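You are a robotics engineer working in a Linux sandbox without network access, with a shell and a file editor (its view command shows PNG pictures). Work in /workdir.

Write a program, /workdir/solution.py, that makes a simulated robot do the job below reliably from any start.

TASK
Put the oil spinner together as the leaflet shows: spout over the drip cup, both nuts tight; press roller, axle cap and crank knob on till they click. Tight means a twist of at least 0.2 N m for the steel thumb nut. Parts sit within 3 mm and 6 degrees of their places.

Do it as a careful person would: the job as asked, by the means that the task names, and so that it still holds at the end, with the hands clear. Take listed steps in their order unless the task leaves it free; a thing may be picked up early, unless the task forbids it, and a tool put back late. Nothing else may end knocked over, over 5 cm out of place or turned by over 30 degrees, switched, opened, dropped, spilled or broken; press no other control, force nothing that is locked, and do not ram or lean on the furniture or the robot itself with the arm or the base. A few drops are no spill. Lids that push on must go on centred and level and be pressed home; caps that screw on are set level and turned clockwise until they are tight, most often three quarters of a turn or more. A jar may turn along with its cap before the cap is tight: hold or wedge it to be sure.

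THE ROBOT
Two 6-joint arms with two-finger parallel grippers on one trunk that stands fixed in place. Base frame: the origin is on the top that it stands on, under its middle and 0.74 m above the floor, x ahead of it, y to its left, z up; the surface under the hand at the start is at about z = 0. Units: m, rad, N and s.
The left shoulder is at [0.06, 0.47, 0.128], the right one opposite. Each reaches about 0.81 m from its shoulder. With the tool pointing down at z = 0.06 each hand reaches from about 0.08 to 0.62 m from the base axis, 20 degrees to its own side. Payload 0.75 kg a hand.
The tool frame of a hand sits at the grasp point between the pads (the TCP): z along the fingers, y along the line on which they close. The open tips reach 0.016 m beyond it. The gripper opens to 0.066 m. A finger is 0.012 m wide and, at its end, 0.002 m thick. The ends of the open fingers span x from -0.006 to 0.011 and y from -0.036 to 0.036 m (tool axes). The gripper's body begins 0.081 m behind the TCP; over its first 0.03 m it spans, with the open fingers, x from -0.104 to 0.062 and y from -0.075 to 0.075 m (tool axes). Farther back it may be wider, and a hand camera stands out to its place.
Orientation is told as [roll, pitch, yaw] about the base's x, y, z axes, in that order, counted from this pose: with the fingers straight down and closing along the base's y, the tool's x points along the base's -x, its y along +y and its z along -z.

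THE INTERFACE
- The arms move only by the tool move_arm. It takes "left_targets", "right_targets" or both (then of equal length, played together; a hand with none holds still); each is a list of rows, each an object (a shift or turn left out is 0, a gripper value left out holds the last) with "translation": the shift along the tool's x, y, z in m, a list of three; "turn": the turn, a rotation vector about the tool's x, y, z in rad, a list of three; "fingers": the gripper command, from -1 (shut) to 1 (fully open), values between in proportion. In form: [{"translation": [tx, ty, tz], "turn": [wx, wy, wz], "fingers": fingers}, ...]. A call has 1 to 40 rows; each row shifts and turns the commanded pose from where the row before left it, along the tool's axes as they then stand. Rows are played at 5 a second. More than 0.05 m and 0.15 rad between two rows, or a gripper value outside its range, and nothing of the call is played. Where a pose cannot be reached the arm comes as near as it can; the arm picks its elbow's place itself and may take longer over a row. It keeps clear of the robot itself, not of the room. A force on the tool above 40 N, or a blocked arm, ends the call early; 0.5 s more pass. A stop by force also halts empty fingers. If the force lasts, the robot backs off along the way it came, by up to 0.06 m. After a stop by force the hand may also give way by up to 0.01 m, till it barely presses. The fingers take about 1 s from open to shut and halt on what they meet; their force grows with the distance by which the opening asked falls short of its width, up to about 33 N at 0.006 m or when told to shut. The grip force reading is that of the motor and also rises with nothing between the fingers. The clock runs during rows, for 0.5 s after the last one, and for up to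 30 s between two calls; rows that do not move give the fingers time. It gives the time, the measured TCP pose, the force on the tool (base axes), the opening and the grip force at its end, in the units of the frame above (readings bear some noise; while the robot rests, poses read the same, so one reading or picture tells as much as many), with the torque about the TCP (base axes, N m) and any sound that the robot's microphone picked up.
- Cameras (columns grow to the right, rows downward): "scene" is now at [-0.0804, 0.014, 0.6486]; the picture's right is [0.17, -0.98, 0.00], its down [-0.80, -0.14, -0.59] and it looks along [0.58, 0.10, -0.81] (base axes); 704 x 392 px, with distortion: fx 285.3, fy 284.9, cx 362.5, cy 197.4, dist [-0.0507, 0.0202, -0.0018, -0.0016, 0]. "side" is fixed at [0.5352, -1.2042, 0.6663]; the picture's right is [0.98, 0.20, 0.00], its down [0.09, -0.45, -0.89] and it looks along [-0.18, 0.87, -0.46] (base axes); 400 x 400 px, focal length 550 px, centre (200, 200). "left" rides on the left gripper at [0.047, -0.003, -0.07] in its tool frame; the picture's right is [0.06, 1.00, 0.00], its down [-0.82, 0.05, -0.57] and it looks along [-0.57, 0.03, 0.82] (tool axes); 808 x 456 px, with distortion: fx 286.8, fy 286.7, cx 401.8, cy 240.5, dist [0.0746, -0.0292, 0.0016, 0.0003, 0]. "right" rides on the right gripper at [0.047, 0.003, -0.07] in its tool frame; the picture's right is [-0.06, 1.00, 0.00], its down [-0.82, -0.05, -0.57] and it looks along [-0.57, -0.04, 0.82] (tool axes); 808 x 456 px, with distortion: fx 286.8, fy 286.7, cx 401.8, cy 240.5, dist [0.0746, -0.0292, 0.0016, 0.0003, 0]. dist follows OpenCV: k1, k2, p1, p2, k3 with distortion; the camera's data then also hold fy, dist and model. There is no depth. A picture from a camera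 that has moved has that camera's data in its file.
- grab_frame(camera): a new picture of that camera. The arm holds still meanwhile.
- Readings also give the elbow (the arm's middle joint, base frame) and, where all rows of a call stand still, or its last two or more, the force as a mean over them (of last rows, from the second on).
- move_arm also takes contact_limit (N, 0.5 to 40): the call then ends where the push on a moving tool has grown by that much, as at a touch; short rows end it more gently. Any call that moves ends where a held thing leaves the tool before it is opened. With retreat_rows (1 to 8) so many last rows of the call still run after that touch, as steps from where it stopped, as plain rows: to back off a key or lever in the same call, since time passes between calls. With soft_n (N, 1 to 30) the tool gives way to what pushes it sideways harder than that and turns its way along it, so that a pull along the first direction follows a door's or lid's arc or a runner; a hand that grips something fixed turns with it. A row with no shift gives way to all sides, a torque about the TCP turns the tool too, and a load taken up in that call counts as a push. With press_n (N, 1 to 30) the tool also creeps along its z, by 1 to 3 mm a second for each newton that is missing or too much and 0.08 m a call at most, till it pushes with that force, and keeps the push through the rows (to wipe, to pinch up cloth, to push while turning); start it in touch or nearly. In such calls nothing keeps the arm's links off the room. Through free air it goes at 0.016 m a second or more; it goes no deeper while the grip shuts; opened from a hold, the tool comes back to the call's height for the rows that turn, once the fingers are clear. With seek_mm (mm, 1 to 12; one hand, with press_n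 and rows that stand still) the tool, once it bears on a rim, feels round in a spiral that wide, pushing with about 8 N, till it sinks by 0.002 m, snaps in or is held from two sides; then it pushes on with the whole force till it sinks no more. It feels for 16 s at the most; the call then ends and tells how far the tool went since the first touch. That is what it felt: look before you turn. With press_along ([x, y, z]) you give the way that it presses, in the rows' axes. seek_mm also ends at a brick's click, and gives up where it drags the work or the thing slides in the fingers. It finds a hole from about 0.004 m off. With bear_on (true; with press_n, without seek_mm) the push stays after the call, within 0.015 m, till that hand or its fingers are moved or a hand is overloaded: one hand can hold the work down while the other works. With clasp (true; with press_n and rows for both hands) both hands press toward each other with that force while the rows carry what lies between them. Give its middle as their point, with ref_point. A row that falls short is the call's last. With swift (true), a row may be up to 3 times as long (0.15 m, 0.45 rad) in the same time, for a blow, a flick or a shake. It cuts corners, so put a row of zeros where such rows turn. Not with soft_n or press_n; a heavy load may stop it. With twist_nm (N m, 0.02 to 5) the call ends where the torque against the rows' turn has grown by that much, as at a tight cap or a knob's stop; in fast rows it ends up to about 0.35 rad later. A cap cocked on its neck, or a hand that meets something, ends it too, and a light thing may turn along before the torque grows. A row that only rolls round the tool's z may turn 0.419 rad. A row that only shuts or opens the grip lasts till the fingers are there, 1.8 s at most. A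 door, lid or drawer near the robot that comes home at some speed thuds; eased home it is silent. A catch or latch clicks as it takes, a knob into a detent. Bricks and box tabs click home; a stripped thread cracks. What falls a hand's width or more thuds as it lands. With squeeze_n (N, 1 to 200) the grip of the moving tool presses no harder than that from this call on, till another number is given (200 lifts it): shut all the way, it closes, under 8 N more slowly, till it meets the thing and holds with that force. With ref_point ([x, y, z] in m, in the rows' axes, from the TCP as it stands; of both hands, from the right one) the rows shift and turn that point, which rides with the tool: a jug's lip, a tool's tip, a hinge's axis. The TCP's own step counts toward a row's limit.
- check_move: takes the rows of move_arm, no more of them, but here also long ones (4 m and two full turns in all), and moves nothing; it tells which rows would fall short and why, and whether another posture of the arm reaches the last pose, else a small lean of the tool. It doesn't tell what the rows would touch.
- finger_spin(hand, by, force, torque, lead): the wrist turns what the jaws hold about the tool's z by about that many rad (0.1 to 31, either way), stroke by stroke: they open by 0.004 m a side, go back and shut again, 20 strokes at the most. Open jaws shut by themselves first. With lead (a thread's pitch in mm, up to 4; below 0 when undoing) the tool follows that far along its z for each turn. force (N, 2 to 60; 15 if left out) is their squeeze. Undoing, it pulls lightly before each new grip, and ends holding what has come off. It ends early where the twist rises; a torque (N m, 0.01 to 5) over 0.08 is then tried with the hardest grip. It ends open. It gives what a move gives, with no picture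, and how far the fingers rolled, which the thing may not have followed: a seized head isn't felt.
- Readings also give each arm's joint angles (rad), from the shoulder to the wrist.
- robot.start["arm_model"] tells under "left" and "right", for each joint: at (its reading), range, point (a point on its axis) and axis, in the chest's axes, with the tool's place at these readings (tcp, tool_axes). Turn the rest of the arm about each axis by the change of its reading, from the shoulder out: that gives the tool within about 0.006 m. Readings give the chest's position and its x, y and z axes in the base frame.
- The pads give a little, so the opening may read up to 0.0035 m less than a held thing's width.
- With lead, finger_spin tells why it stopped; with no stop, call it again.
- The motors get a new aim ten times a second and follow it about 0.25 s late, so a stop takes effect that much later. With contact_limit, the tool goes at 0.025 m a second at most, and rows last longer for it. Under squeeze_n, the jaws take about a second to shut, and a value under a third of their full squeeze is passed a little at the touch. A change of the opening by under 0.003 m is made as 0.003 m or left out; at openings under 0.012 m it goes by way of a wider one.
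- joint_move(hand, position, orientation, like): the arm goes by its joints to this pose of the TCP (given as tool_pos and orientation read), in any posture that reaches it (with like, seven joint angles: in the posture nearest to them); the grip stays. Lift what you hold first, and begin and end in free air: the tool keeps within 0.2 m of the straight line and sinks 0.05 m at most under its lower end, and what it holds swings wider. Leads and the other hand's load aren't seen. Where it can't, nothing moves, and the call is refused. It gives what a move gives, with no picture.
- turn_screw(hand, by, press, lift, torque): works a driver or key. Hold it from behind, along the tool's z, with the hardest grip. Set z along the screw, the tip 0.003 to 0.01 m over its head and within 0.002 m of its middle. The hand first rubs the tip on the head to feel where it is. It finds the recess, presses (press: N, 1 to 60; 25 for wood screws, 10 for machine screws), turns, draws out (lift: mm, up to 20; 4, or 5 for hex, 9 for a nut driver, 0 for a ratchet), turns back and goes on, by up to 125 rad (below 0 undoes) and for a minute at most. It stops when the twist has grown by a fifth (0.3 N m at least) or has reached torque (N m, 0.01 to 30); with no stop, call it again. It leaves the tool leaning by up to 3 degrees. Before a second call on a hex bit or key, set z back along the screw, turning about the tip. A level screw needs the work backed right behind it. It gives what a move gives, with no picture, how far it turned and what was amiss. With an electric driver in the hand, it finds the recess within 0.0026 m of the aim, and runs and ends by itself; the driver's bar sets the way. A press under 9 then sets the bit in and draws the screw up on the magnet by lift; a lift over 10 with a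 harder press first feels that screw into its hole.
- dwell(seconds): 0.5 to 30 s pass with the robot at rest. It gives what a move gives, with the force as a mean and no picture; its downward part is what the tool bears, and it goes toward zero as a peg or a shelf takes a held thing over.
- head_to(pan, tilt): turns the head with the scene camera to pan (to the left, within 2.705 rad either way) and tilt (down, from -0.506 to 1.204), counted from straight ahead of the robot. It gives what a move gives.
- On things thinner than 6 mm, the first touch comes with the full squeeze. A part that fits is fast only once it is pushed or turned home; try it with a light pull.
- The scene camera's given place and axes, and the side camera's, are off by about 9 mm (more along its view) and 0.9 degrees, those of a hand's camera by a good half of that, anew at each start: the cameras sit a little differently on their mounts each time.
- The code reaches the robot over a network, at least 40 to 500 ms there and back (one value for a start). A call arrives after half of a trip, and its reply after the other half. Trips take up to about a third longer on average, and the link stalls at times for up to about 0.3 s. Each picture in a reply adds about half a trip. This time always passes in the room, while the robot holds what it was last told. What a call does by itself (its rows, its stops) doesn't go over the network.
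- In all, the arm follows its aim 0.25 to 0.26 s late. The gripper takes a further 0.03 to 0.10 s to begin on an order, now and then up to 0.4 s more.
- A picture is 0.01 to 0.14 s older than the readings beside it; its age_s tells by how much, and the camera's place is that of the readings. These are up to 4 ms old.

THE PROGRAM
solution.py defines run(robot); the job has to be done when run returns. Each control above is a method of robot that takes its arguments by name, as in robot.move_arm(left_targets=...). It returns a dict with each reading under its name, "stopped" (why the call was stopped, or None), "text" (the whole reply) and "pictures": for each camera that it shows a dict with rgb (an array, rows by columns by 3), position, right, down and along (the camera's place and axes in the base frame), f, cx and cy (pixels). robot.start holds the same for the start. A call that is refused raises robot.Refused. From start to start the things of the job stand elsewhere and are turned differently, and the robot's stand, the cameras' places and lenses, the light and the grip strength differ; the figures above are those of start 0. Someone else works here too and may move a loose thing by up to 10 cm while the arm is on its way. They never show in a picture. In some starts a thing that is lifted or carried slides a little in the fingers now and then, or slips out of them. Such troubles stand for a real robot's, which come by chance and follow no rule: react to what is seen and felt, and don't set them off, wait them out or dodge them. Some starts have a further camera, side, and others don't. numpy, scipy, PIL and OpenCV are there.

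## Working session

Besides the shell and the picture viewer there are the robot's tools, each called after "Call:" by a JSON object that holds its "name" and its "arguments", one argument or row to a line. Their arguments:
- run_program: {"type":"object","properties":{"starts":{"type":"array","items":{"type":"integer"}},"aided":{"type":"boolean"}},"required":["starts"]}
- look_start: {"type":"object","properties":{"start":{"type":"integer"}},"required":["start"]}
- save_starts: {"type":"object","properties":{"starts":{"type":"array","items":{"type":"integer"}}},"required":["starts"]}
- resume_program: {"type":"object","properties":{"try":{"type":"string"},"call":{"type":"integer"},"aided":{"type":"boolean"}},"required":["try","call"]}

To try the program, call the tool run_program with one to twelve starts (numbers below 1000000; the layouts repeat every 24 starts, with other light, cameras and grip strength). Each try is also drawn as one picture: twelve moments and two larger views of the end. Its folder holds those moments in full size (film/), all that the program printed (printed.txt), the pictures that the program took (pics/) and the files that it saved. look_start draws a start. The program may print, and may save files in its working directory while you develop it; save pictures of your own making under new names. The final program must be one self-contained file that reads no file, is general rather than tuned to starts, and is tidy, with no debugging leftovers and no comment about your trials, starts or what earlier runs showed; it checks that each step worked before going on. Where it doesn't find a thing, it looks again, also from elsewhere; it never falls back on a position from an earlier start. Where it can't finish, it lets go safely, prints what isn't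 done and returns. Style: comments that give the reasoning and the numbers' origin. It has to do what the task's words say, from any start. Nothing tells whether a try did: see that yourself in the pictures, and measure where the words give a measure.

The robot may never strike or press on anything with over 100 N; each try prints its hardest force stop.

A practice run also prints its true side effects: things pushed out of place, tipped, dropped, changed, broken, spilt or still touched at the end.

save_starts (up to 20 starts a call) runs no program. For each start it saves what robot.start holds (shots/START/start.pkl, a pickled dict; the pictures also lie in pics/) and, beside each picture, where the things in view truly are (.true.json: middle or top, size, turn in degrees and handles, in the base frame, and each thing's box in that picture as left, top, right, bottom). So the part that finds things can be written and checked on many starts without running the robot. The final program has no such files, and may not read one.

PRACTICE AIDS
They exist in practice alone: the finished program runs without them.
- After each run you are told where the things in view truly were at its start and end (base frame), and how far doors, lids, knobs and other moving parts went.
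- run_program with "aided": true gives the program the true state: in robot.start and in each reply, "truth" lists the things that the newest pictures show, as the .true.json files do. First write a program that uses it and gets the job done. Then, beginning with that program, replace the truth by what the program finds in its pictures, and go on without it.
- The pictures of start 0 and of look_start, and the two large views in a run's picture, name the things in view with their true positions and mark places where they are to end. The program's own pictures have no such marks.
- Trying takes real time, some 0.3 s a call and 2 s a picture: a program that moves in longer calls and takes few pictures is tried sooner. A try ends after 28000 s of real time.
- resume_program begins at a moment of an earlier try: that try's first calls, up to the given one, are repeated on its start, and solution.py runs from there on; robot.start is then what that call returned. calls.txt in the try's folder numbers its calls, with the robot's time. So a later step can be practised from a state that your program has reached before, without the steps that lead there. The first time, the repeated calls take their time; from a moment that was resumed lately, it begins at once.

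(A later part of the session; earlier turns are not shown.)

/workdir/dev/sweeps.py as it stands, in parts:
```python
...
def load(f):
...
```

```bash
cd /workdir && cat src/f_plan.py
```

```text
# ---------------------------------------------------------------- room to move

class Hull:
    """A convex piece of the hand or its load, in the tool's frame."""

    def __init__(self, corners):
        self.corners = corners
        self.planes = np.unique(ConvexHull(corners).equations.round(6), axis=0).astype(np.float32)

    @classmethod
    def tapered(cls, *sections):
        """From cross-sections (z, x from, x to, y from, y to), in mm."""
        return cls(np.array([(x, y, z) for z, *sides in sections for x, y in box(*sides)]) * MM)

    @classmethod
    def round_load(cls, part, grip):
        """An upright prism round a part, which sits at grip in the tool's frame."""
        plan = part.body.cloud[:, :2]
        plan = np.unique(plan[(plan @ ring(1, 0, 16)[0][:, :2].T).argmax(0)], axis=0)
        return cls(apply(grip, np.vstack([np.c_[plan, np.full(len(plan), z)] for z in (0, part.height)])))

    def distance(self, points):
        return (points @ self.planes[:, :3].T + self.planes[:, 3]).max(-1)


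# From the gripper's given sizes and its pictures. A finger's y counts outwards from its pad.
FINGERTIP = Hull.tapered((15.5, -2, 11.5, 0, 2.5), (-32, -22, 22, 0, 24))
FINGER_ROOT = Hull.tapered((-32, -22, 22, 0, 24), (-48, -28, 40, 0, 42), (-81, -38, 55, 0, 42))
GRIPPER = [Hull.tapered((-81, -45, 62, -75, 75), (-125, -45, 62, -75, 75)),       # rail
           Hull.tapered((-81, -104, -30, -30, 30), (-150, -104, -30, -30, 30)),   # the bracket beside it
           Hull.tapered((-125, -45, 45, -45, 45), (-240, -45, 45, -45, 45))]      # wrist
FOREARM_RADIUS = 40 * MM
FAR_ENOUGH = 30 * MM    # gaps are not told apart beyond this
SLIM = 4 * MM           # the fingertips' place is known that much better than the rest of the hand's

# The robot's own standing parts, measured in the pictures: the mast, which leans back, and the arms' feet.
ROBOT = Body(Tube(52, 0, 85), Tube(32, 60, 400, turn=spin(Y, -20 * DEG), at=(20, 0, 0)),
             *[Tube(radius, 0, top, at=(60, y, 0)) for y in (-470, 470) for radius, top in ((105, 12), (68, 170))])


def hand_gap(poses, opening, points, load=None):
    """The least distance from the hand, and its load, to any of the points, for each tool pose."""
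    hulls = [FINGERTIP, FINGER_ROOT, *GRIPPER] + ([load] if load else [])
    corners = np.vstack([hull.corners for hull in hulls] + [(0, -0.075, 0)])
    low, high = corners.min(0) - FAR_ENOUGH, corners.max(0) + FAR_ENOUGH
    gaps = np.full(len(poses), FAR_ENOUGH)
    for first in range(0, len(poses), 32):
        some = poses[first:first + 32]
        bounds = apply(some, corners).reshape(-1, 3)
        near = points[((points > bounds.min(0) - FAR_ENOUGH) & (points < bounds.max(0) + FAR_ENOUGH)).all(1)]
        local = apply(inv(some), near).astype(np.float32)
        inside = ((local > low) & (local < high)).all(-1)
        local = local[inside]
        mirrored = np.c_[local[:, X], abs(local[:, Y]) - np.float32(opening / 2), local[:, Z]]
        distances = np.full(inside.shape, FAR_ENOUGH)
        distances[inside] = np.min([FINGERTIP.distance(mirrored) + SLIM, FINGER_ROOT.distance(mirrored)]
                                   + [hull.distance(local) for hull in hulls[2:]], axis=0)
        gaps[first:first + 32] = distances.min(1, initial=FAR_ENOUGH)
    return gaps


def hand_corners(opening, load=None):
    """The corners of the fingertips, and those of all the rest."""
    tips, roots = (np.vstack([(hull.corners + [0, opening / 2, 0]) * [1, side, 1] for side in (-1, 1)])
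                   for hull in (FINGERTIP, FINGER_ROOT))
    return tips, np.vstack([roots] + [hull.corners for hull in GRIPPER + ([load] if load else [])])


class Room:
    """What the hands have to keep clear of: points on things, the table and the wall behind the leaflet."""

    def __init__(self, clouds, wall):
        self.points, self.wall = np.vstack(clouds), wall
        self.tall = self.points[self.points[:, Z] > 0.08]

    @cached_property
    def plan(self):
        return cKDTree(self.points[self.points[:, Z] < 0.15, :2])

    def gap(self, arm, angles, opening, load=None):
        """The distance to things and the wall, and the height of the lowest corner, for each set of angles."""
        elbow, wrist, tool = (arm.root @ pose for pose in links(angles + arm.zeros))
        tips, rest = (apply(tool, corners) for corners in hand_corners(opening, load))
        gaps = np.minimum(hand_gap(tool, opening, self.points, load),
                          self.wall - np.maximum(tips[..., X].max(1), rest[..., X].max(1)))
        forearm = np.linspace(elbow[:, :3, 3], wrist[:, :3, 3], 8)[2:]
        gaps = np.minimum(gaps, self.tall_tree.query(forearm, distance_upper_bound=0.08)[0].min(0) - FOREARM_RADIUS)
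        return gaps, np.minimum(tips[..., Z].min(1) + SLIM, rest[..., Z].min(1))

    @cached_property
    def tall_tree(self):
        return cKDTree(self.tall)

    def way(self, arm, goal, opening, load=None):
        """Stations (joint angles) of a short, free way to the goal, or None."""
        ends = np.array([arm.angles, goal])
        end_places = arm.pose_at(ends)[:, :3, 3]

        def leeway(angles):
            gaps, heights = self.gap(arm, angles, opening, load)
            return np.minimum(gaps, heights / 3)    # well above the table, where a small part may lie unseen

        def detours(end):
            pose = arm.pose_at(end)
            inward = unit((arm.root[:3, 3] - pose[:3, 3]) * [1, 1, 0])
            rise, pull = grid([0, 0.03, 0.06, 0.1, 0.15, 0.2], [0, 0.04, 0.09, 0.16])
            angles, spare = arm.solve(shift(pull * inward[X], pull * inward[Y], rise) @ pose)
            return [end] + list(angles[1:][spare[1:] > 0])

        def travel(start, end):
            return length((end - start) * [0.4, 0.4, 0.3, 0.15, 0.15, 0.08])

        def free(start, end):
            key = start.tobytes() + end.tobytes()
            if key not in known:
                angles = np.linspace(start, end, int(travel(start, end) / 0.012) + 2)
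                # The arm trails its path by up to 10 mm; near the ends it goes slowly and may pass closer.
                from_ends = length(arm.pose_at(angles)[:, None, :3, 3] - end_places)
                known[key] = (leeway(angles) >= np.minimum((at_ends - 2 * MM + 0.1 * from_ends).min(1), 18 * MM)).all()
            return known[key]

        known, at_ends = {}, leeway(ends)
        ways = [(ends[0], up, down, ends[1]) for up in detours(ends[0]) for down in detours(ends[1])]
        for stations in sorted(ways, key=lambda way: sum(map(travel, way, way[1:]))):
            if free(*stations[:2]) and free(*stations[2:]) and free(*stations[1:3]):
                return [stations[0]] + [b for a, b in zip(stations, stations[1:]) if travel(a, b) > 0]
        return None


# ---------------------------------------------------------------- grips and routes

TILTS = np.array([-40, -30, -20, -10, 0, 8, 15, 22, 30, 37, 45, 55]) * DEG   # positive lowers the camera's side
SIDE_TILTS = np.r_[70:181:15, 195:311:15] * DEG
PLAY = 7 * MM       # between each open pad and the part
REGRIP = 10.0       # the price of setting a part down and taking it again; the other prices count against it


def open_for(part):
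    return min(part.width * MM + 2 * PLAY, FULL_OPENING)


def pad_of(part):
    """The point of the tool that comes to lie between the pads on the part: 4 mm up from the fingertips."""
    return np.array([part.pad, 0, 11.5]) * MM


def lift_for(part):
    """From the grip up to where the fingertips are well above the part."""
    return max(part.height - part.floor * MM + 35 * MM, 55 * MM)


def grasps_of(part):
    """Tool frames in the part's frame, grips by tilts, and which of them the part's own shape allows."""
    tilts = TILTS if part.rests == (UPRIGHT,) else np.r_[TILTS, SIDE_TILTS]
    hands = spin(Y, -tilts) @ DOWNWARD @ shift(*-pad_of(part))
    tips = apply(hands, FINGERTIP.corners[FINGERTIP.corners[:, Z] > 0])[..., Z]
    heights = np.select([np.cos(tilts) > 0.5, np.cos(tilts) < -0.5],
                        [part.floor * MM - tips.min(1), part.height - part.floor * MM - tips.max(1)], part.height / 2)
    x, y, heading = np.array(part.grips).T
    grasps = (shift(x * MM, y * MM) @ spin(Z, heading))[:, None] @ shift(z=heights) @ hands
    allowed = hand_gap(grasps.reshape(-1, 4, 4), open_for(part), part.body.cloud) > SLIM + 0.5 * MM
    return grasps, allowed.reshape(grasps.shape[:2])


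@dataclass
class Move:
    arm: Arm
    grasp: np.ndarray    # the tool in the part's frame as it is taken
    target: np.ndarray   # where the part is brought
    final: bool


class Router:
    """Finds the cheapest chain of grips that takes a part from where it lies to its goal.

    Each stop has a price for each arm and grasp: for lean, stretch and nearness to other things. A move costs
    the prices at both its ends. Nearness is slow to work out, so it is added only for stops that get chosen.
    """

    def __init__(self, arms, room, part):
        self.arms, self.room, self.part = arms, room, part
        self.grasps, self.allowed = grasps_of(part)

    def reach_prices(self, arm, poses, lift, lean_price=1.0):
        tools = poses[:, None, None] @ self.grasps
        prices = np.full(tools.shape[:3], np.inf)
        usable = self.allowed & (abs(tools[..., Z, Y]) < 0.12) & (tools[..., Z, Z] < -0.5)
        tools = tools[usable]
        tilt = np.arctan2(-tools[:, Z, X], -tools[:, Z, Z]) / DEG
        (angles, spare), spare_above = arm.solve(tools), arm.solve(shift(z=lift) @ tools)[1]
        spare = np.minimum(spare, spare_above)
        tips, rest = (apply(tools, corners)[..., Z].min(1) for corners in hand_corners(open_for(self.part)))
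        price = (lean_price * (0.02 * abs(tilt) + 0.04 * np.maximum(-tilt, 0)) + 0.5 * angles[:, 3] ** 2
                 + 0.15 * angles[:, 5] ** 2 + 60 * np.maximum(25 * MM - spare, 0))
        prices[usable] = np.where((spare > 0) & (tips > 0.5 * MM) & (rest > 6 * MM), price, np.inf)
        return prices

    def nearness_prices(self, arm, pose, lift, prices):
        """Prices raised by how near the open hand comes to other things on its way down."""
        usable = np.isfinite(prices)
        gaps = np.full(usable.sum(), FAR_ENOUGH)
        for rise in span(0, lift, 35 * MM):
            left = gaps > 6 * MM
            if left.any():
                angles = arm.solve(shift(z=rise) @ pose @ self.grasps[usable][left])[0]
                gaps[left] = np.minimum(gaps[left], self.room.gap(arm, angles, open_for(self.part))[0])
        prices = prices.copy()
        prices[usable] += np.where(gaps > 6 * MM, 4 * np.maximum((22 * MM - gaps) / (16 * MM), 0) ** 2, np.inf)
        return prices

    def spots(self):
        """Free places on the table for the part, each with its price, the roomiest ones first."""
        part, found = self.part, []
        x, y = grid(span(0.09, 0.45, 0.03), span(-0.39, 0.39, 0.03))
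        for lean in part.rests[:2]:
            plan = apply(part.resting(lean), part.body.cloud)[:, :2]
            plan = plan[ConvexHull(plan).vertices]
            plan = np.vstack([np.linspace(a, b, 1 + int(length(b - a) / 0.02), endpoint=False)
                              for a, b in zip(plan, np.roll(plan, 1, 0))] + [(0, 0)])
            for yaw in [0] if part.is_round and lean == UPRIGHT else HEADINGS[::2]:
                stands = shift(x, y) @ spin(Z, yaw)
                room = self.room.plan.query(apply(stands, np.c_[plan, np.zeros(len(plan))])[..., :2])[0].min(1)
                price = 30 * np.maximum(0.07 - room, 0)
                chosen = []
                for k in np.argsort(price + 0.1 * abs(y)):
                    apart = 0.04 if part.is_round and lean == UPRIGHT else 0.08
                    if room[k] > 18 * MM and all(np.hypot(x[k] - x[j], y[k] - y[j]) > apart for j in chosen):
                        chosen.append(k)
                found += [(stands[k] @ part.resting(lean), price[k]) for k in chosen]
        return found

    def first_move(self, pose, goal, goal_lift, lean_price=1.5, direct=True):
        """The first move of the cheapest chain, or None. Without direct the chain has a stop on the table."""
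        stops, lifts = [pose, goal], [lift_for(self.part), goal_lift]
        prices = np.array([[self.reach_prices(arm, stop[None], lift, lean)[0] for arm in self.arms]
                           for stop, lift, lean in zip(stops, lifts, (1.0, lean_price))])
        checked = np.zeros((2, len(self.arms)), bool)
        chain, total = self.cheapest(stops, lifts, prices, checked, 1) if direct else (None, np.inf)
        if total > REGRIP + 2:
            spots = self.spots()
            if spots:
                poses, extra = np.array([spot for spot, _ in spots]), np.array([price for _, price in spots])
                more = np.stack([self.reach_prices(arm, poses, lifts[0]) for arm in self.arms], 1)
                prices = np.concatenate([prices, more + extra[:, None, None, None]])
                checked = np.vstack([checked, np.zeros((len(spots), len(self.arms)), bool)])
                other, other_total = self.cheapest(stops + list(poses), lifts + [lifts[0]] * len(spots), prices, checked, 3)
                if other_total < total:
                    chain, stops = other, stops + list(poses)
        if chain is None:
            return None
        arm, kind, stop = chain[0]
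        grip, tilt = ((prices[0, arm, :, kind].argmin(), kind) if self.part.is_round
                      else np.unravel_index(kind, self.allowed.shape))
        return Move(self.arms[arm], self.grasps[grip, tilt], stops[stop], stop == 1)

    def cheapest(self, stops, lifts, prices, checked, most):
        """The cheapest chain of one move (most is 1) or of two up to most: [(arm, kind of grasp, stop)], price."""
        while True:
            # A round part may be put down at another heading, so only the tilt has to match at both ends.
            by_kind = prices.min(2) if self.part.is_round else prices.reshape(prices.shape[:2] + (-1,))
            by_kind = (by_kind + 0.5 * ~checked[..., None]).reshape(len(stops), -1)
            reached, history, best = np.r_[0, np.full(len(stops) - 1, np.inf)], [], (np.inf, 0)
            for count in range(1, most + 1):
                taken = reached[:, None] + by_kind
                put = taken.min(0) + by_kind
                history.append((taken.argmin(0), put.argmin(1)))
                reached = put.min(1)
                if (count > 1 or most == 1) and reached[1] < best[0]:
                    best = (reached[1], count)
                reached[:2] = np.inf
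                reached += REGRIP
            if best[1] == 0:
                return None, np.inf
            chain, stop, unchecked = [], 1, set()
            for source, way in history[best[1] - 1::-1]:
                arm, kind = divmod(way[stop], by_kind.shape[1] // len(self.arms))
                chain.insert(0, (arm, kind, stop))
                unchecked |= {(end, arm) for end in (stop, source[way[stop]]) if not checked[end, arm]}
                stop = source[way[stop]]
            if not unchecked:
                return chain, best[0]
            for stop, arm in unchecked:
                prices[stop, arm] = self.nearness_prices(self.arms[arm], stops[stop], lifts[stop], prices[stop, arm])
                checked[stop, arm] = True

    def best_heading(self, arm, pose, grip, lift):
        """The pose, turned about its own axis as suits the arm that holds the part at grip (tool frame)."""
        self.grasps, self.allowed = (spin(Z, HEADINGS) @ inv(grip))[:, None], np.ones((len(HEADINGS), 1), bool)
        prices = self.nearness_prices(arm, pose, lift, self.reach_prices(arm, pose[None], lift)[0])[:, 0]
        return pose @ spin(Z, HEADINGS[prices.argmin()]) if np.isfinite(prices.min()) else None
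```

```bash
cd /workdir && cat src/g_bench.py dev/z_note.py dev/z_sweep.py dev/sweeps.py
```

```text
# ---------------------------------------------------------------- the bench

# How far off the arms may be, from the robot's description: the shoulder's frame, the joints' zeros, the camera.
ERROR_SPREAD = np.repeat([0.3 * DEG, 4 * MM, 2.5 * DEG, 2.5 * DEG, 0.6 * DEG, 5 * MM], 3)
SIGHT = unit(np.array([-0.36, 0, 0.93]))    # tool frame: the middle of what the open fingers leave in view
CALIBRATION_VIEWS = 8


@dataclass(eq=False)
class Thing:
    part: Part
    pose: np.ndarray        # in the room while it is loose, in the base's frame once it is fitted
    merit: float = 1.0      # how well the pictures bear it out
    oriented: bool = True   # false while the drum's spout or a lying part's hole has not been seen


def whitener(weight, turn, place):
    """Scales a pose's error to unit size, given a fit's weight and what no picture can better."""
    floor = np.diag(np.repeat([turn, place], 3) ** 2)
    return np.linalg.cholesky(np.linalg.inv(np.linalg.inv(weight + np.eye(6)) + floor)).T


class Bench:
    """The robot at its table, and what is known of the things on it."""

    def __init__(self, robot):
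        self.link = Link(robot)
        self.arms = [Arm(self.link, side) for side in ("left", "right")]
        self.base = self.leaflet = None
        self.loose, self.fitted = [], []
        self.scene_error = EYE
        self.robot_cloud = ROBOT.surface(12 * MM)

    def things(self, without=None):
        """Bodies and poses (room) of all that is on the table."""
        return ([(BASE, self.base)] + [(t.part.body, self.base @ t.pose) for t in self.fitted if t is not without]
                + [(t.part.body, t.pose) for t in self.loose if t is not without])

    def room(self, without=None, more=()):
        clouds = [apply(pose, body.cloud) for body, pose in self.things(without) + list(more)]
        return Room(clouds + [self.robot_cloud, apply(self.leaflet, LEAFLET.surface(15 * MM))],
                    apply(self.leaflet, (LEAFLET_DEPTH, 0, 0))[X])

    # ------------------------------------------------------------ getting about

    def home(self, arm):
        """Joint angles at which the arm is out of the other's way and hides nothing from the head."""
        return arm.solve(arm.root @ shift(0.2, 0, 0.19) @ DOWNWARD)[0]

    def travel(self, arm, goal, opening=None):
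        """Takes the hand, and what it holds, to the joint angles by a free way; the other arm makes room first."""
        for other in self.arms:
            if other is not arm and abs(other.angles - self.home(other)).max() > 10 * DEG:
                self.follow_way(other, self.home(other))
        self.follow_way(arm, goal, opening)

    def follow_way(self, arm, goal, opening=None):
        load = arm.held and Hull.round_load(arm.held.part, arm.held.pose)
        stations = self.room().way(arm, goal, max(arm.opening, opening or 0), load)
        if stations is None:
            raise Mishap(f"no free way for the {arm.side} hand")
        if len(stations) > 1:
            arm.drive(arm.swept(stations, 0.7 if load else 1.0), opening=opening)

    def viewpoints(self, arm, point, distances, height=0.0):
        """Free joint angles from which the hand's camera has the point in the clear, and the camera's places."""
        bearing = np.arctan2(*(point - arm.root[:3, 3])[1::-1])
        heading, tilt, roll, distance = grid(bearing + span(-120, 120, 20) * DEG, span(-30, 45, 15) * DEG,
                                             span(-30, 30, 15) * DEG, distances)
        hands = spin(Z, heading) @ spin(Y, -tilt) @ spin(X, roll) @ DOWNWARD
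        eyes = point - distance[:, None] * (hands[:, :3, :3] @ SIGHT)
        hands[:, :3, 3] = eyes - hands[:, :3, :3] @ arm.mount[:3, 3]
        angles, spare = arm.solve(hands)
        usable = (spare > 10 * MM) & (abs(angles[:, 3]) < 1.0) & (hands[:, Z, 3] > height)
        gaps, heights = self.room().gap(arm, angles[usable], FULL_OPENING)
        usable[usable] = (gaps > FAR_ENOUGH - MM) & (heights > 50 * MM)
        return angles[usable], eyes[usable]

    # ------------------------------------------------------------ the arms' errors

    def sight_fingers(self, arm):
        """Where the fingers are, seen from the hand's camera; this tells how the camera sits on the hand."""
        view = arm.look()
        view.pose, view.mount = arm.mount, None
        fingers = Body(*[Wire(*edge) for side in (-1, 1) for edge in finger_edges(view.opening, side)])
        roll, x, y, z = grid(span(-2, 2, 1) * DEG, *[span(-9, 9, 1.5) * MM] * 3)
        found = fit([view], fingers, view.best_motion(fingers, EYE, shift(x, y, z) @ spin(Z, roll), blur=1.5),
                    (2, 2, 2, 10, 10, 10), reach=9, pivot=EYE)
        return [(inv(view.pose) @ found.pose, whitener(found.weight, 0.05 * DEG, 0.15 * MM))] * int(found.support > 0.6)

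    def sight_base(self, view, doubt):
        """The base as the view shows it, when the camera may point wrong by doubt (degrees)."""
        green = view.tones[..., 2] - 1.5 * view.tones[..., 1]
        pitch, yaw, roll = grid(*[span(-doubt, doubt, 0.8) * DEG] * 2, span(-doubt / 2, doubt / 2, 2) * DEG)
        motions = view.pose @ spin(X, pitch) @ spin(Y, yaw) @ spin(Z, roll) @ inv(view.pose)
        return fit([view], BASE, view.best_motion(BASE, self.base, motions, image=green, blur=2), (5, 5, 5, 30, 30, 30), reach=12)

    def calibrate(self):
        """Measures both arms' errors and the base's place by looking at the base from many postures."""
        fingers, sights, views = {arm: [] for arm in self.arms}, {arm: [] for arm in self.arms}, []
        for arm in self.arms:
            for opening in (25 * MM, FULL_OPENING):
                arm.grip(opening)
                fingers[arm] += self.sight_fingers(arm)
                self.solve_errors(fingers, sights)
        for arm in self.arms:
            # High enough to clear the posts (168 mm) even with the errors still unknown.
            angles, _ = self.viewpoints(arm, apply(self.base, (0, -0.03, 0.04)), (0.27, 0.36), height=0.22)
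            chosen = [angles[length(angles - angles.mean(0)).argmin()]]
            while len(chosen) < CALIBRATION_VIEWS + 4:    # unlike postures, and some to spare
                chosen.append(angles[length((angles[:, None] - chosen) * [2, 2, 1.5, 1, 1, 0.5]).min(1).argmax()])
            spare = chosen[CALIBRATION_VIEWS:]
            for goal in chosen[:1] + sorted(chosen[1:CALIBRATION_VIEWS], key=lambda goal: goal[5]) + spare:
                if len(sights[arm]) < CALIBRATION_VIEWS:
                    self.travel(arm, goal)
                    view = arm.look()
                    found = self.sight_base(view, (12, 7, 4)[min(len(sights[arm]), 2)])
                    note("sight", arm.side, found.support, found.count, step_of(inv(self.base) @ found.pose) / np.repeat([DEG, MM], 3))
                    if found.support > 0.5 and found.count > 100:
                        sights[arm].append((view.angles, inv(view.pose) @ found.pose, whitener(found.weight, 0.07 * DEG, 0.4 * MM)))
                        self.solve_errors(fingers, sights)
                    views.append((arm, view))
            if len(sights[arm]) < CALIBRATION_VIEWS - 3:
                raise Mishap(f"the {arm.side} hand's camera does not make out the base")
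        for arm, view in views:
            arm.place_view(view)
        return [view for _, view in views]

    def solve_errors(self, fingers, sights):
        """The arms' errors and the base's place on the table that explain all sights best."""
        def misfit(values):
            base = shift(*values[:2]) @ spin(Z, values[2])
            result = [(values[:3] - start[:3]) / [0.1, 0.1, 0.3]]
            for arm, errors in zip(self.arms, values[3:].reshape(2, -1)):
                arm.set_errors(errors)
                result += [errors / ERROR_SPREAD] + [scale @ step_of(arm.mount @ seen) for seen, scale in fingers[arm]]
                if sights[arm]:
                    angles, seen, scale = map(np.array, zip(*sights[arm]))
                    stray = step_of(about(-base[:3, 3], arm.pose_at(angles) @ arm.mount @ seen @ inv(base)))
                    result.append((scale @ stray[..., None]).ravel())
            return np.concatenate(result)

        start = np.r_[self.base[:2, 3], yaw_of(self.base), self.arms[0].errors, self.arms[1].errors]
        values = least_squares(misfit, start, loss="soft_l1", f_scale=2, x_scale=0.01, max_nfev=30).x
        note("solve", np.sqrt(np.mean(misfit(values) ** 2)))
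        misfit(values)
        self.base = shift(*values[:2]) @ spin(Z, values[2])

    def look_at(self, arm, point, distances=(0.3,)):
        """A view of the point from as nearly above as the arm can manage, or None."""
        angles, eyes = self.viewpoints(arm, point, distances)
        if not len(angles):
            return None
        price = -2 * unit(eyes - point)[:, Z] + 0.15 * length(angles - arm.angles) + 0.2 * length(angles[:, 3::2])
        self.travel(arm, angles[price.argmin()], FULL_OPENING)
        return arm.look()


import pickle,time,traceback
np.set_printoptions(precision=2,suppress=True,linewidth=200)
LOGF=[]
def note(*a):
    if not LOGF: LOGF.append(open('log.txt','w'))
    print(*[f'{x:.2f}' if isinstance(x,(float,np.floating)) else x for x in a],flush=True,file=LOGF[0])
NAMES={'drip cup':CUP,'bearing bush':BUSH,'spinner drum':DRUM,'spinner basket':BASKET,'spinner lid':LID,'spacer sleeve':SLEEVE,'bridge bar':BAR,'hand wheel':WHEEL,'steel thumb nut':NUT,'drive roller':ROLLER,'axle cap':CAP,'crank knob':KNOB}
def layout(ts):
    things=[];base=leaf=None
    for t in ts:
        P=shift(*t['centre'][:2])@spin(Z,t['yaw']*DEG)
        if t['name']=='spinner base': base=P@shift(y=0.041)
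        elif 'leaflet' in t['name']: leaf=P@spin(Z,90*DEG)@shift(-0.0965)
        elif t['name'] in NAMES:
            p=NAMES[t['name']]
            if p is DRUM: P=P@shift(y=0.013)
            things.append(Thing(p,P@p.resting(LYING if p is KNOB else UPRIGHT)))
    return base,leaf,things
DR=[]
def run(robot):
    b=Bench(robot);pics=[];seen={}
    grab=robot.grab_frame
    for t in robot.start['truth']: seen[(t['name'],tuple(np.round(t['centre'],2)))]=t
    def picture(camera):
        r=grab(camera=camera);pics.append((camera,r['pictures'][camera]))
        for t in r.get('truth',[]): seen[(t['name'],tuple(np.round(t['centre'],2)))]=t
        return pics[-1][1]
    b.link.picture=picture
    for arm in b.arms:
        arm.take_aim()
    for arm in b.arms:
        arm.drive(arm.swept([arm.angles,b.home(arm)]));note('home',(b.home(arm)-arm.angles)/DEG)
    b.link.call('head_to',pan=0.0,tilt=0.95)
    scene=View(b.link.picture('scene'))
    base,b.leaflet,_=layout(list(seen.values()))
    b.base=shift(0.015,-0.012)@base@spin(Z,0.03)
    drive=Arm.drive
    def logged(s,path,**k):
        q0=s.angles;r=drive(s,path,**k);P=np.atleast_2d(path);q1=s.angles
        DR.append(dict(side=s.side,q0=q0,path=P,q1=q1,aim=angles_for(inv(s.shoulder)@s.aim)[0]))
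        if len(DR)%3==0: s.link.call('dwell',seconds=1.5);DR[-1]['q2']=s.angles
        if 'short' in r['text']: note(r['text'])
        return r
    Arm.drive=logged
    t0=time.time();views=b.calibrate();note('time',time.time()-t0,b.link.reply['time_s'])
    note('base err',step_of(inv(base)@b.base)/np.repeat([DEG,MM],3))
    for arm in b.arms: note(arm.side,arm.errors/np.repeat([DEG,MM,DEG,DEG,DEG,MM],3))
    for arm,sg in zip(b.arms[::-1],(-1,1)):
        for x,y in ((0.5,0.05),(0.52,0.33),(0.32,0.3),(0.1,0.2)):
            v=b.look_at(arm,np.array([x,sg*y,0.]))
            if v: views.append(v)
    out=[dict(pic=pics[0][1],pose=None,mount=None,opening=None)]+[dict(pic=p,pose=v.pose,mount=v.mount,opening=v.opening) for (c,p),v in zip(pics[5:],views)]
    pickle.dump(dict(drives=DR,views=out,base=b.base,truth=list(seen.values()),errors=[a.errors for a in b.arms]),open('sweep.pkl','wb'))
import sys,pickle,glob
sys.path.insert(0,'/workdir')
from solution import *
def load(f):
    d=pickle.load(open(f,'rb'));base,leaf,things=layout(d['truth']);G=d['base']@inv(base)
    views=[]
    for e in d['views']:
        v=View(e['pic'],e['opening']);v.raw=e['pic']['rgb']
        if e['pose'] is not None: v.pose,v.mount=e['pose'],e['mount']
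        views.append(v)
    for t in things: t.pose=G@t.pose
    return d,views,G@leaf,things
FILES=sorted(glob.glob('/workdir/runs/01[01]*/sweep.pkl'))
```

```bash
cd /workdir && ls start0/pics shots/0 shots/0/pics runs/010_start0 runs/010_start0/pics | head -80 && python -c "
import json
print(json.dumps(json.load(open('shots/0/pics/000_scene.true.json')))[:5000])"
```

```text
runs/010_start0:
calls.txt
film
film.png
pics
printed.txt
solution.py
sweep.pkl

runs/010_start0/pics:
000_left.json
000_left.png
000_right.json
000_right.png
000_scene.json
000_scene.png
000_side.json
000_side.png
007_scene.json
007_scene.png
009_left.json
009_left.png
011_left.json
011_left.png
014_right.json
014_right.png
016_right.json
016_right.png
019_left.json
019_left.png
022_left.json
022_left.png
024_left.json
024_left.png
027_left.json
027_left.png
030_left.json
030_left.png
032_left.json
032_left.png
035_left.json
035_left.png
037_left.json
037_left.png
041_right.json
041_right.png
044_right.json
044_right.png
046_right.json
046_right.png
049_right.json
049_right.png
051_right.json
051_right.png
054_right.json
054_right.png
056_right.json
056_right.png
059_right.json
059_right.png
061_right.json
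061_right.png
064_right.json
064_right.png
066_right.json
066_right.png
069_right.json
069_right.png
073_left.json
073_left.png
075_left.json
075_left.png
078_left.json
078_left.png
080_left.json
080_left.png

shots/0:
pics
start.pkl
{"time_s": 0.0, "things": [{"name": "spinner base", "centre": [0.325, 0.033, 0.084], "size": [0.26, 0.202, 0.168], "yaw": -88.0, "tilt": 0, "foot_top_z": [0.0, 0.168], "box": [334, 152, 438, 246]}, {"name": "drip cup", "centre": [0.214, -0.328, 0.014], "size": [0.05, 0.05, 0.028], "yaw": -37.0, "tilt": 0, "foot_top_z": [0.0, 0.028], "box": [517, 255, 543, 278]}, {"name": "bearing bush", "centre": [0.085, -0.231, 0.005], "size": [0.022, 0.022, 0.01], "yaw": 82.0, "tilt": 0, "foot_top_z": [0.0, 0.01], "box": [484, 313, 496, 325]}, {"name": "spinner drum", "centre": [0.56, 0.294, 0.04], "size": [0.14, 0.166, 0.08], "yaw": 95.0, "tilt": 0, "foot_top_z": [0.0, 0.08], "box": [283, 109, 332, 159]}, {"name": "spinner basket", "centre": [0.282, 0.298, 0.048], "size": [0.116, 0.116, 0.096], "yaw": -85.0, "tilt": 0, "foot_top_z": [0.0, 0.096], "box": [256, 184, 305, 230]}, {"name": "spinner lid", "centre": [0.269, 0.484, 0.011], "size": [0.144, 0.144, 0.021], "yaw": 159.0, "tilt": 0, "foot_top_z": [0.0, 0.021], "box": [189, 185, 243, 228]}, {"name": "spacer sleeve", "centre": [0.13, -0.085, 0.02], "size": [0.018, 0.018, 0.04], "yaw": -131.0, "tilt": 0, "foot_top_z": [0.0, 0.04], "box": [419, 280, 430, 293]}, {"name": "spacer sleeve", "centre": [0.336, -0.258, 0.02], "size": [0.018, 0.018, 0.04], "yaw": 61.0, "tilt": 0, "foot_top_z": [0.0, 0.04], "box": [488, 211, 501, 226]}, {"name": "bridge bar", "centre": [0.279, -0.173, 0.021], "size": [0.256, 0.036, 0.041], "yaw": -169.0, "tilt": 0, "foot_top_z": [0.0, 0.041], "box": [442, 194, 482, 287]}, {"name":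 "hand wheel", "centre": [0.496, -0.377, 0.013], "size": [0.08, 0.08, 0.025], "yaw": 146.0, "tilt": 0, "foot_top_z": [0.0, 0.025], "box": [514, 169, 543, 191]}, {"name": "steel thumb nut", "centre": [0.109, -0.173, 0.007], "size": [0.026, 0.026, 0.014], "yaw": -112.0, "tilt": 0, "foot_top_z": [0.0, 0.014], "box": [457, 297, 469, 310]}, {"name": "steel thumb nut", "centre": [0.472, -0.028, 0.007], "size": [0.026, 0.026, 0.014], "yaw": -40.0, "tilt": 0, "foot_top_z": [0.0, 0.014], "box": [405, 166, 414, 175]}, {"name": "drive roller", "centre": [0.445, -0.221, 0.009], "size": [0.022, 0.022, 0.018], "yaw": -32.0, "tilt": 0, "foot_top_z": [0.0, 0.018], "box": [471, 181, 481, 191]}, {"name": "axle cap", "centre": [0.507, -0.239, 0.007], "size": [0.018, 0.018, 0.013], "yaw": 174.0, "tilt": 0, "foot_top_z": [0.0, 0.013], "box": [477, 168, 484, 175]}, {"name": "crank knob", "centre": [0.407, 0.225, 0.009], "size": [0.018, 0.018, 0.036], "yaw": 86.0, "tilt": 90, "foot_top_z": [0.0, 0.018], "box": [313, 174, 326, 181]}, {"name": "oil spinner leaflet", "centre": [0.634, -0.01, 0.133], "size": [0.42, 0.193, 0.265], "yaw": -90.0, "tilt": 0, "foot_top_z": [0.0, 0.265], "box": [338, 44, 500, 163]}]}
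```

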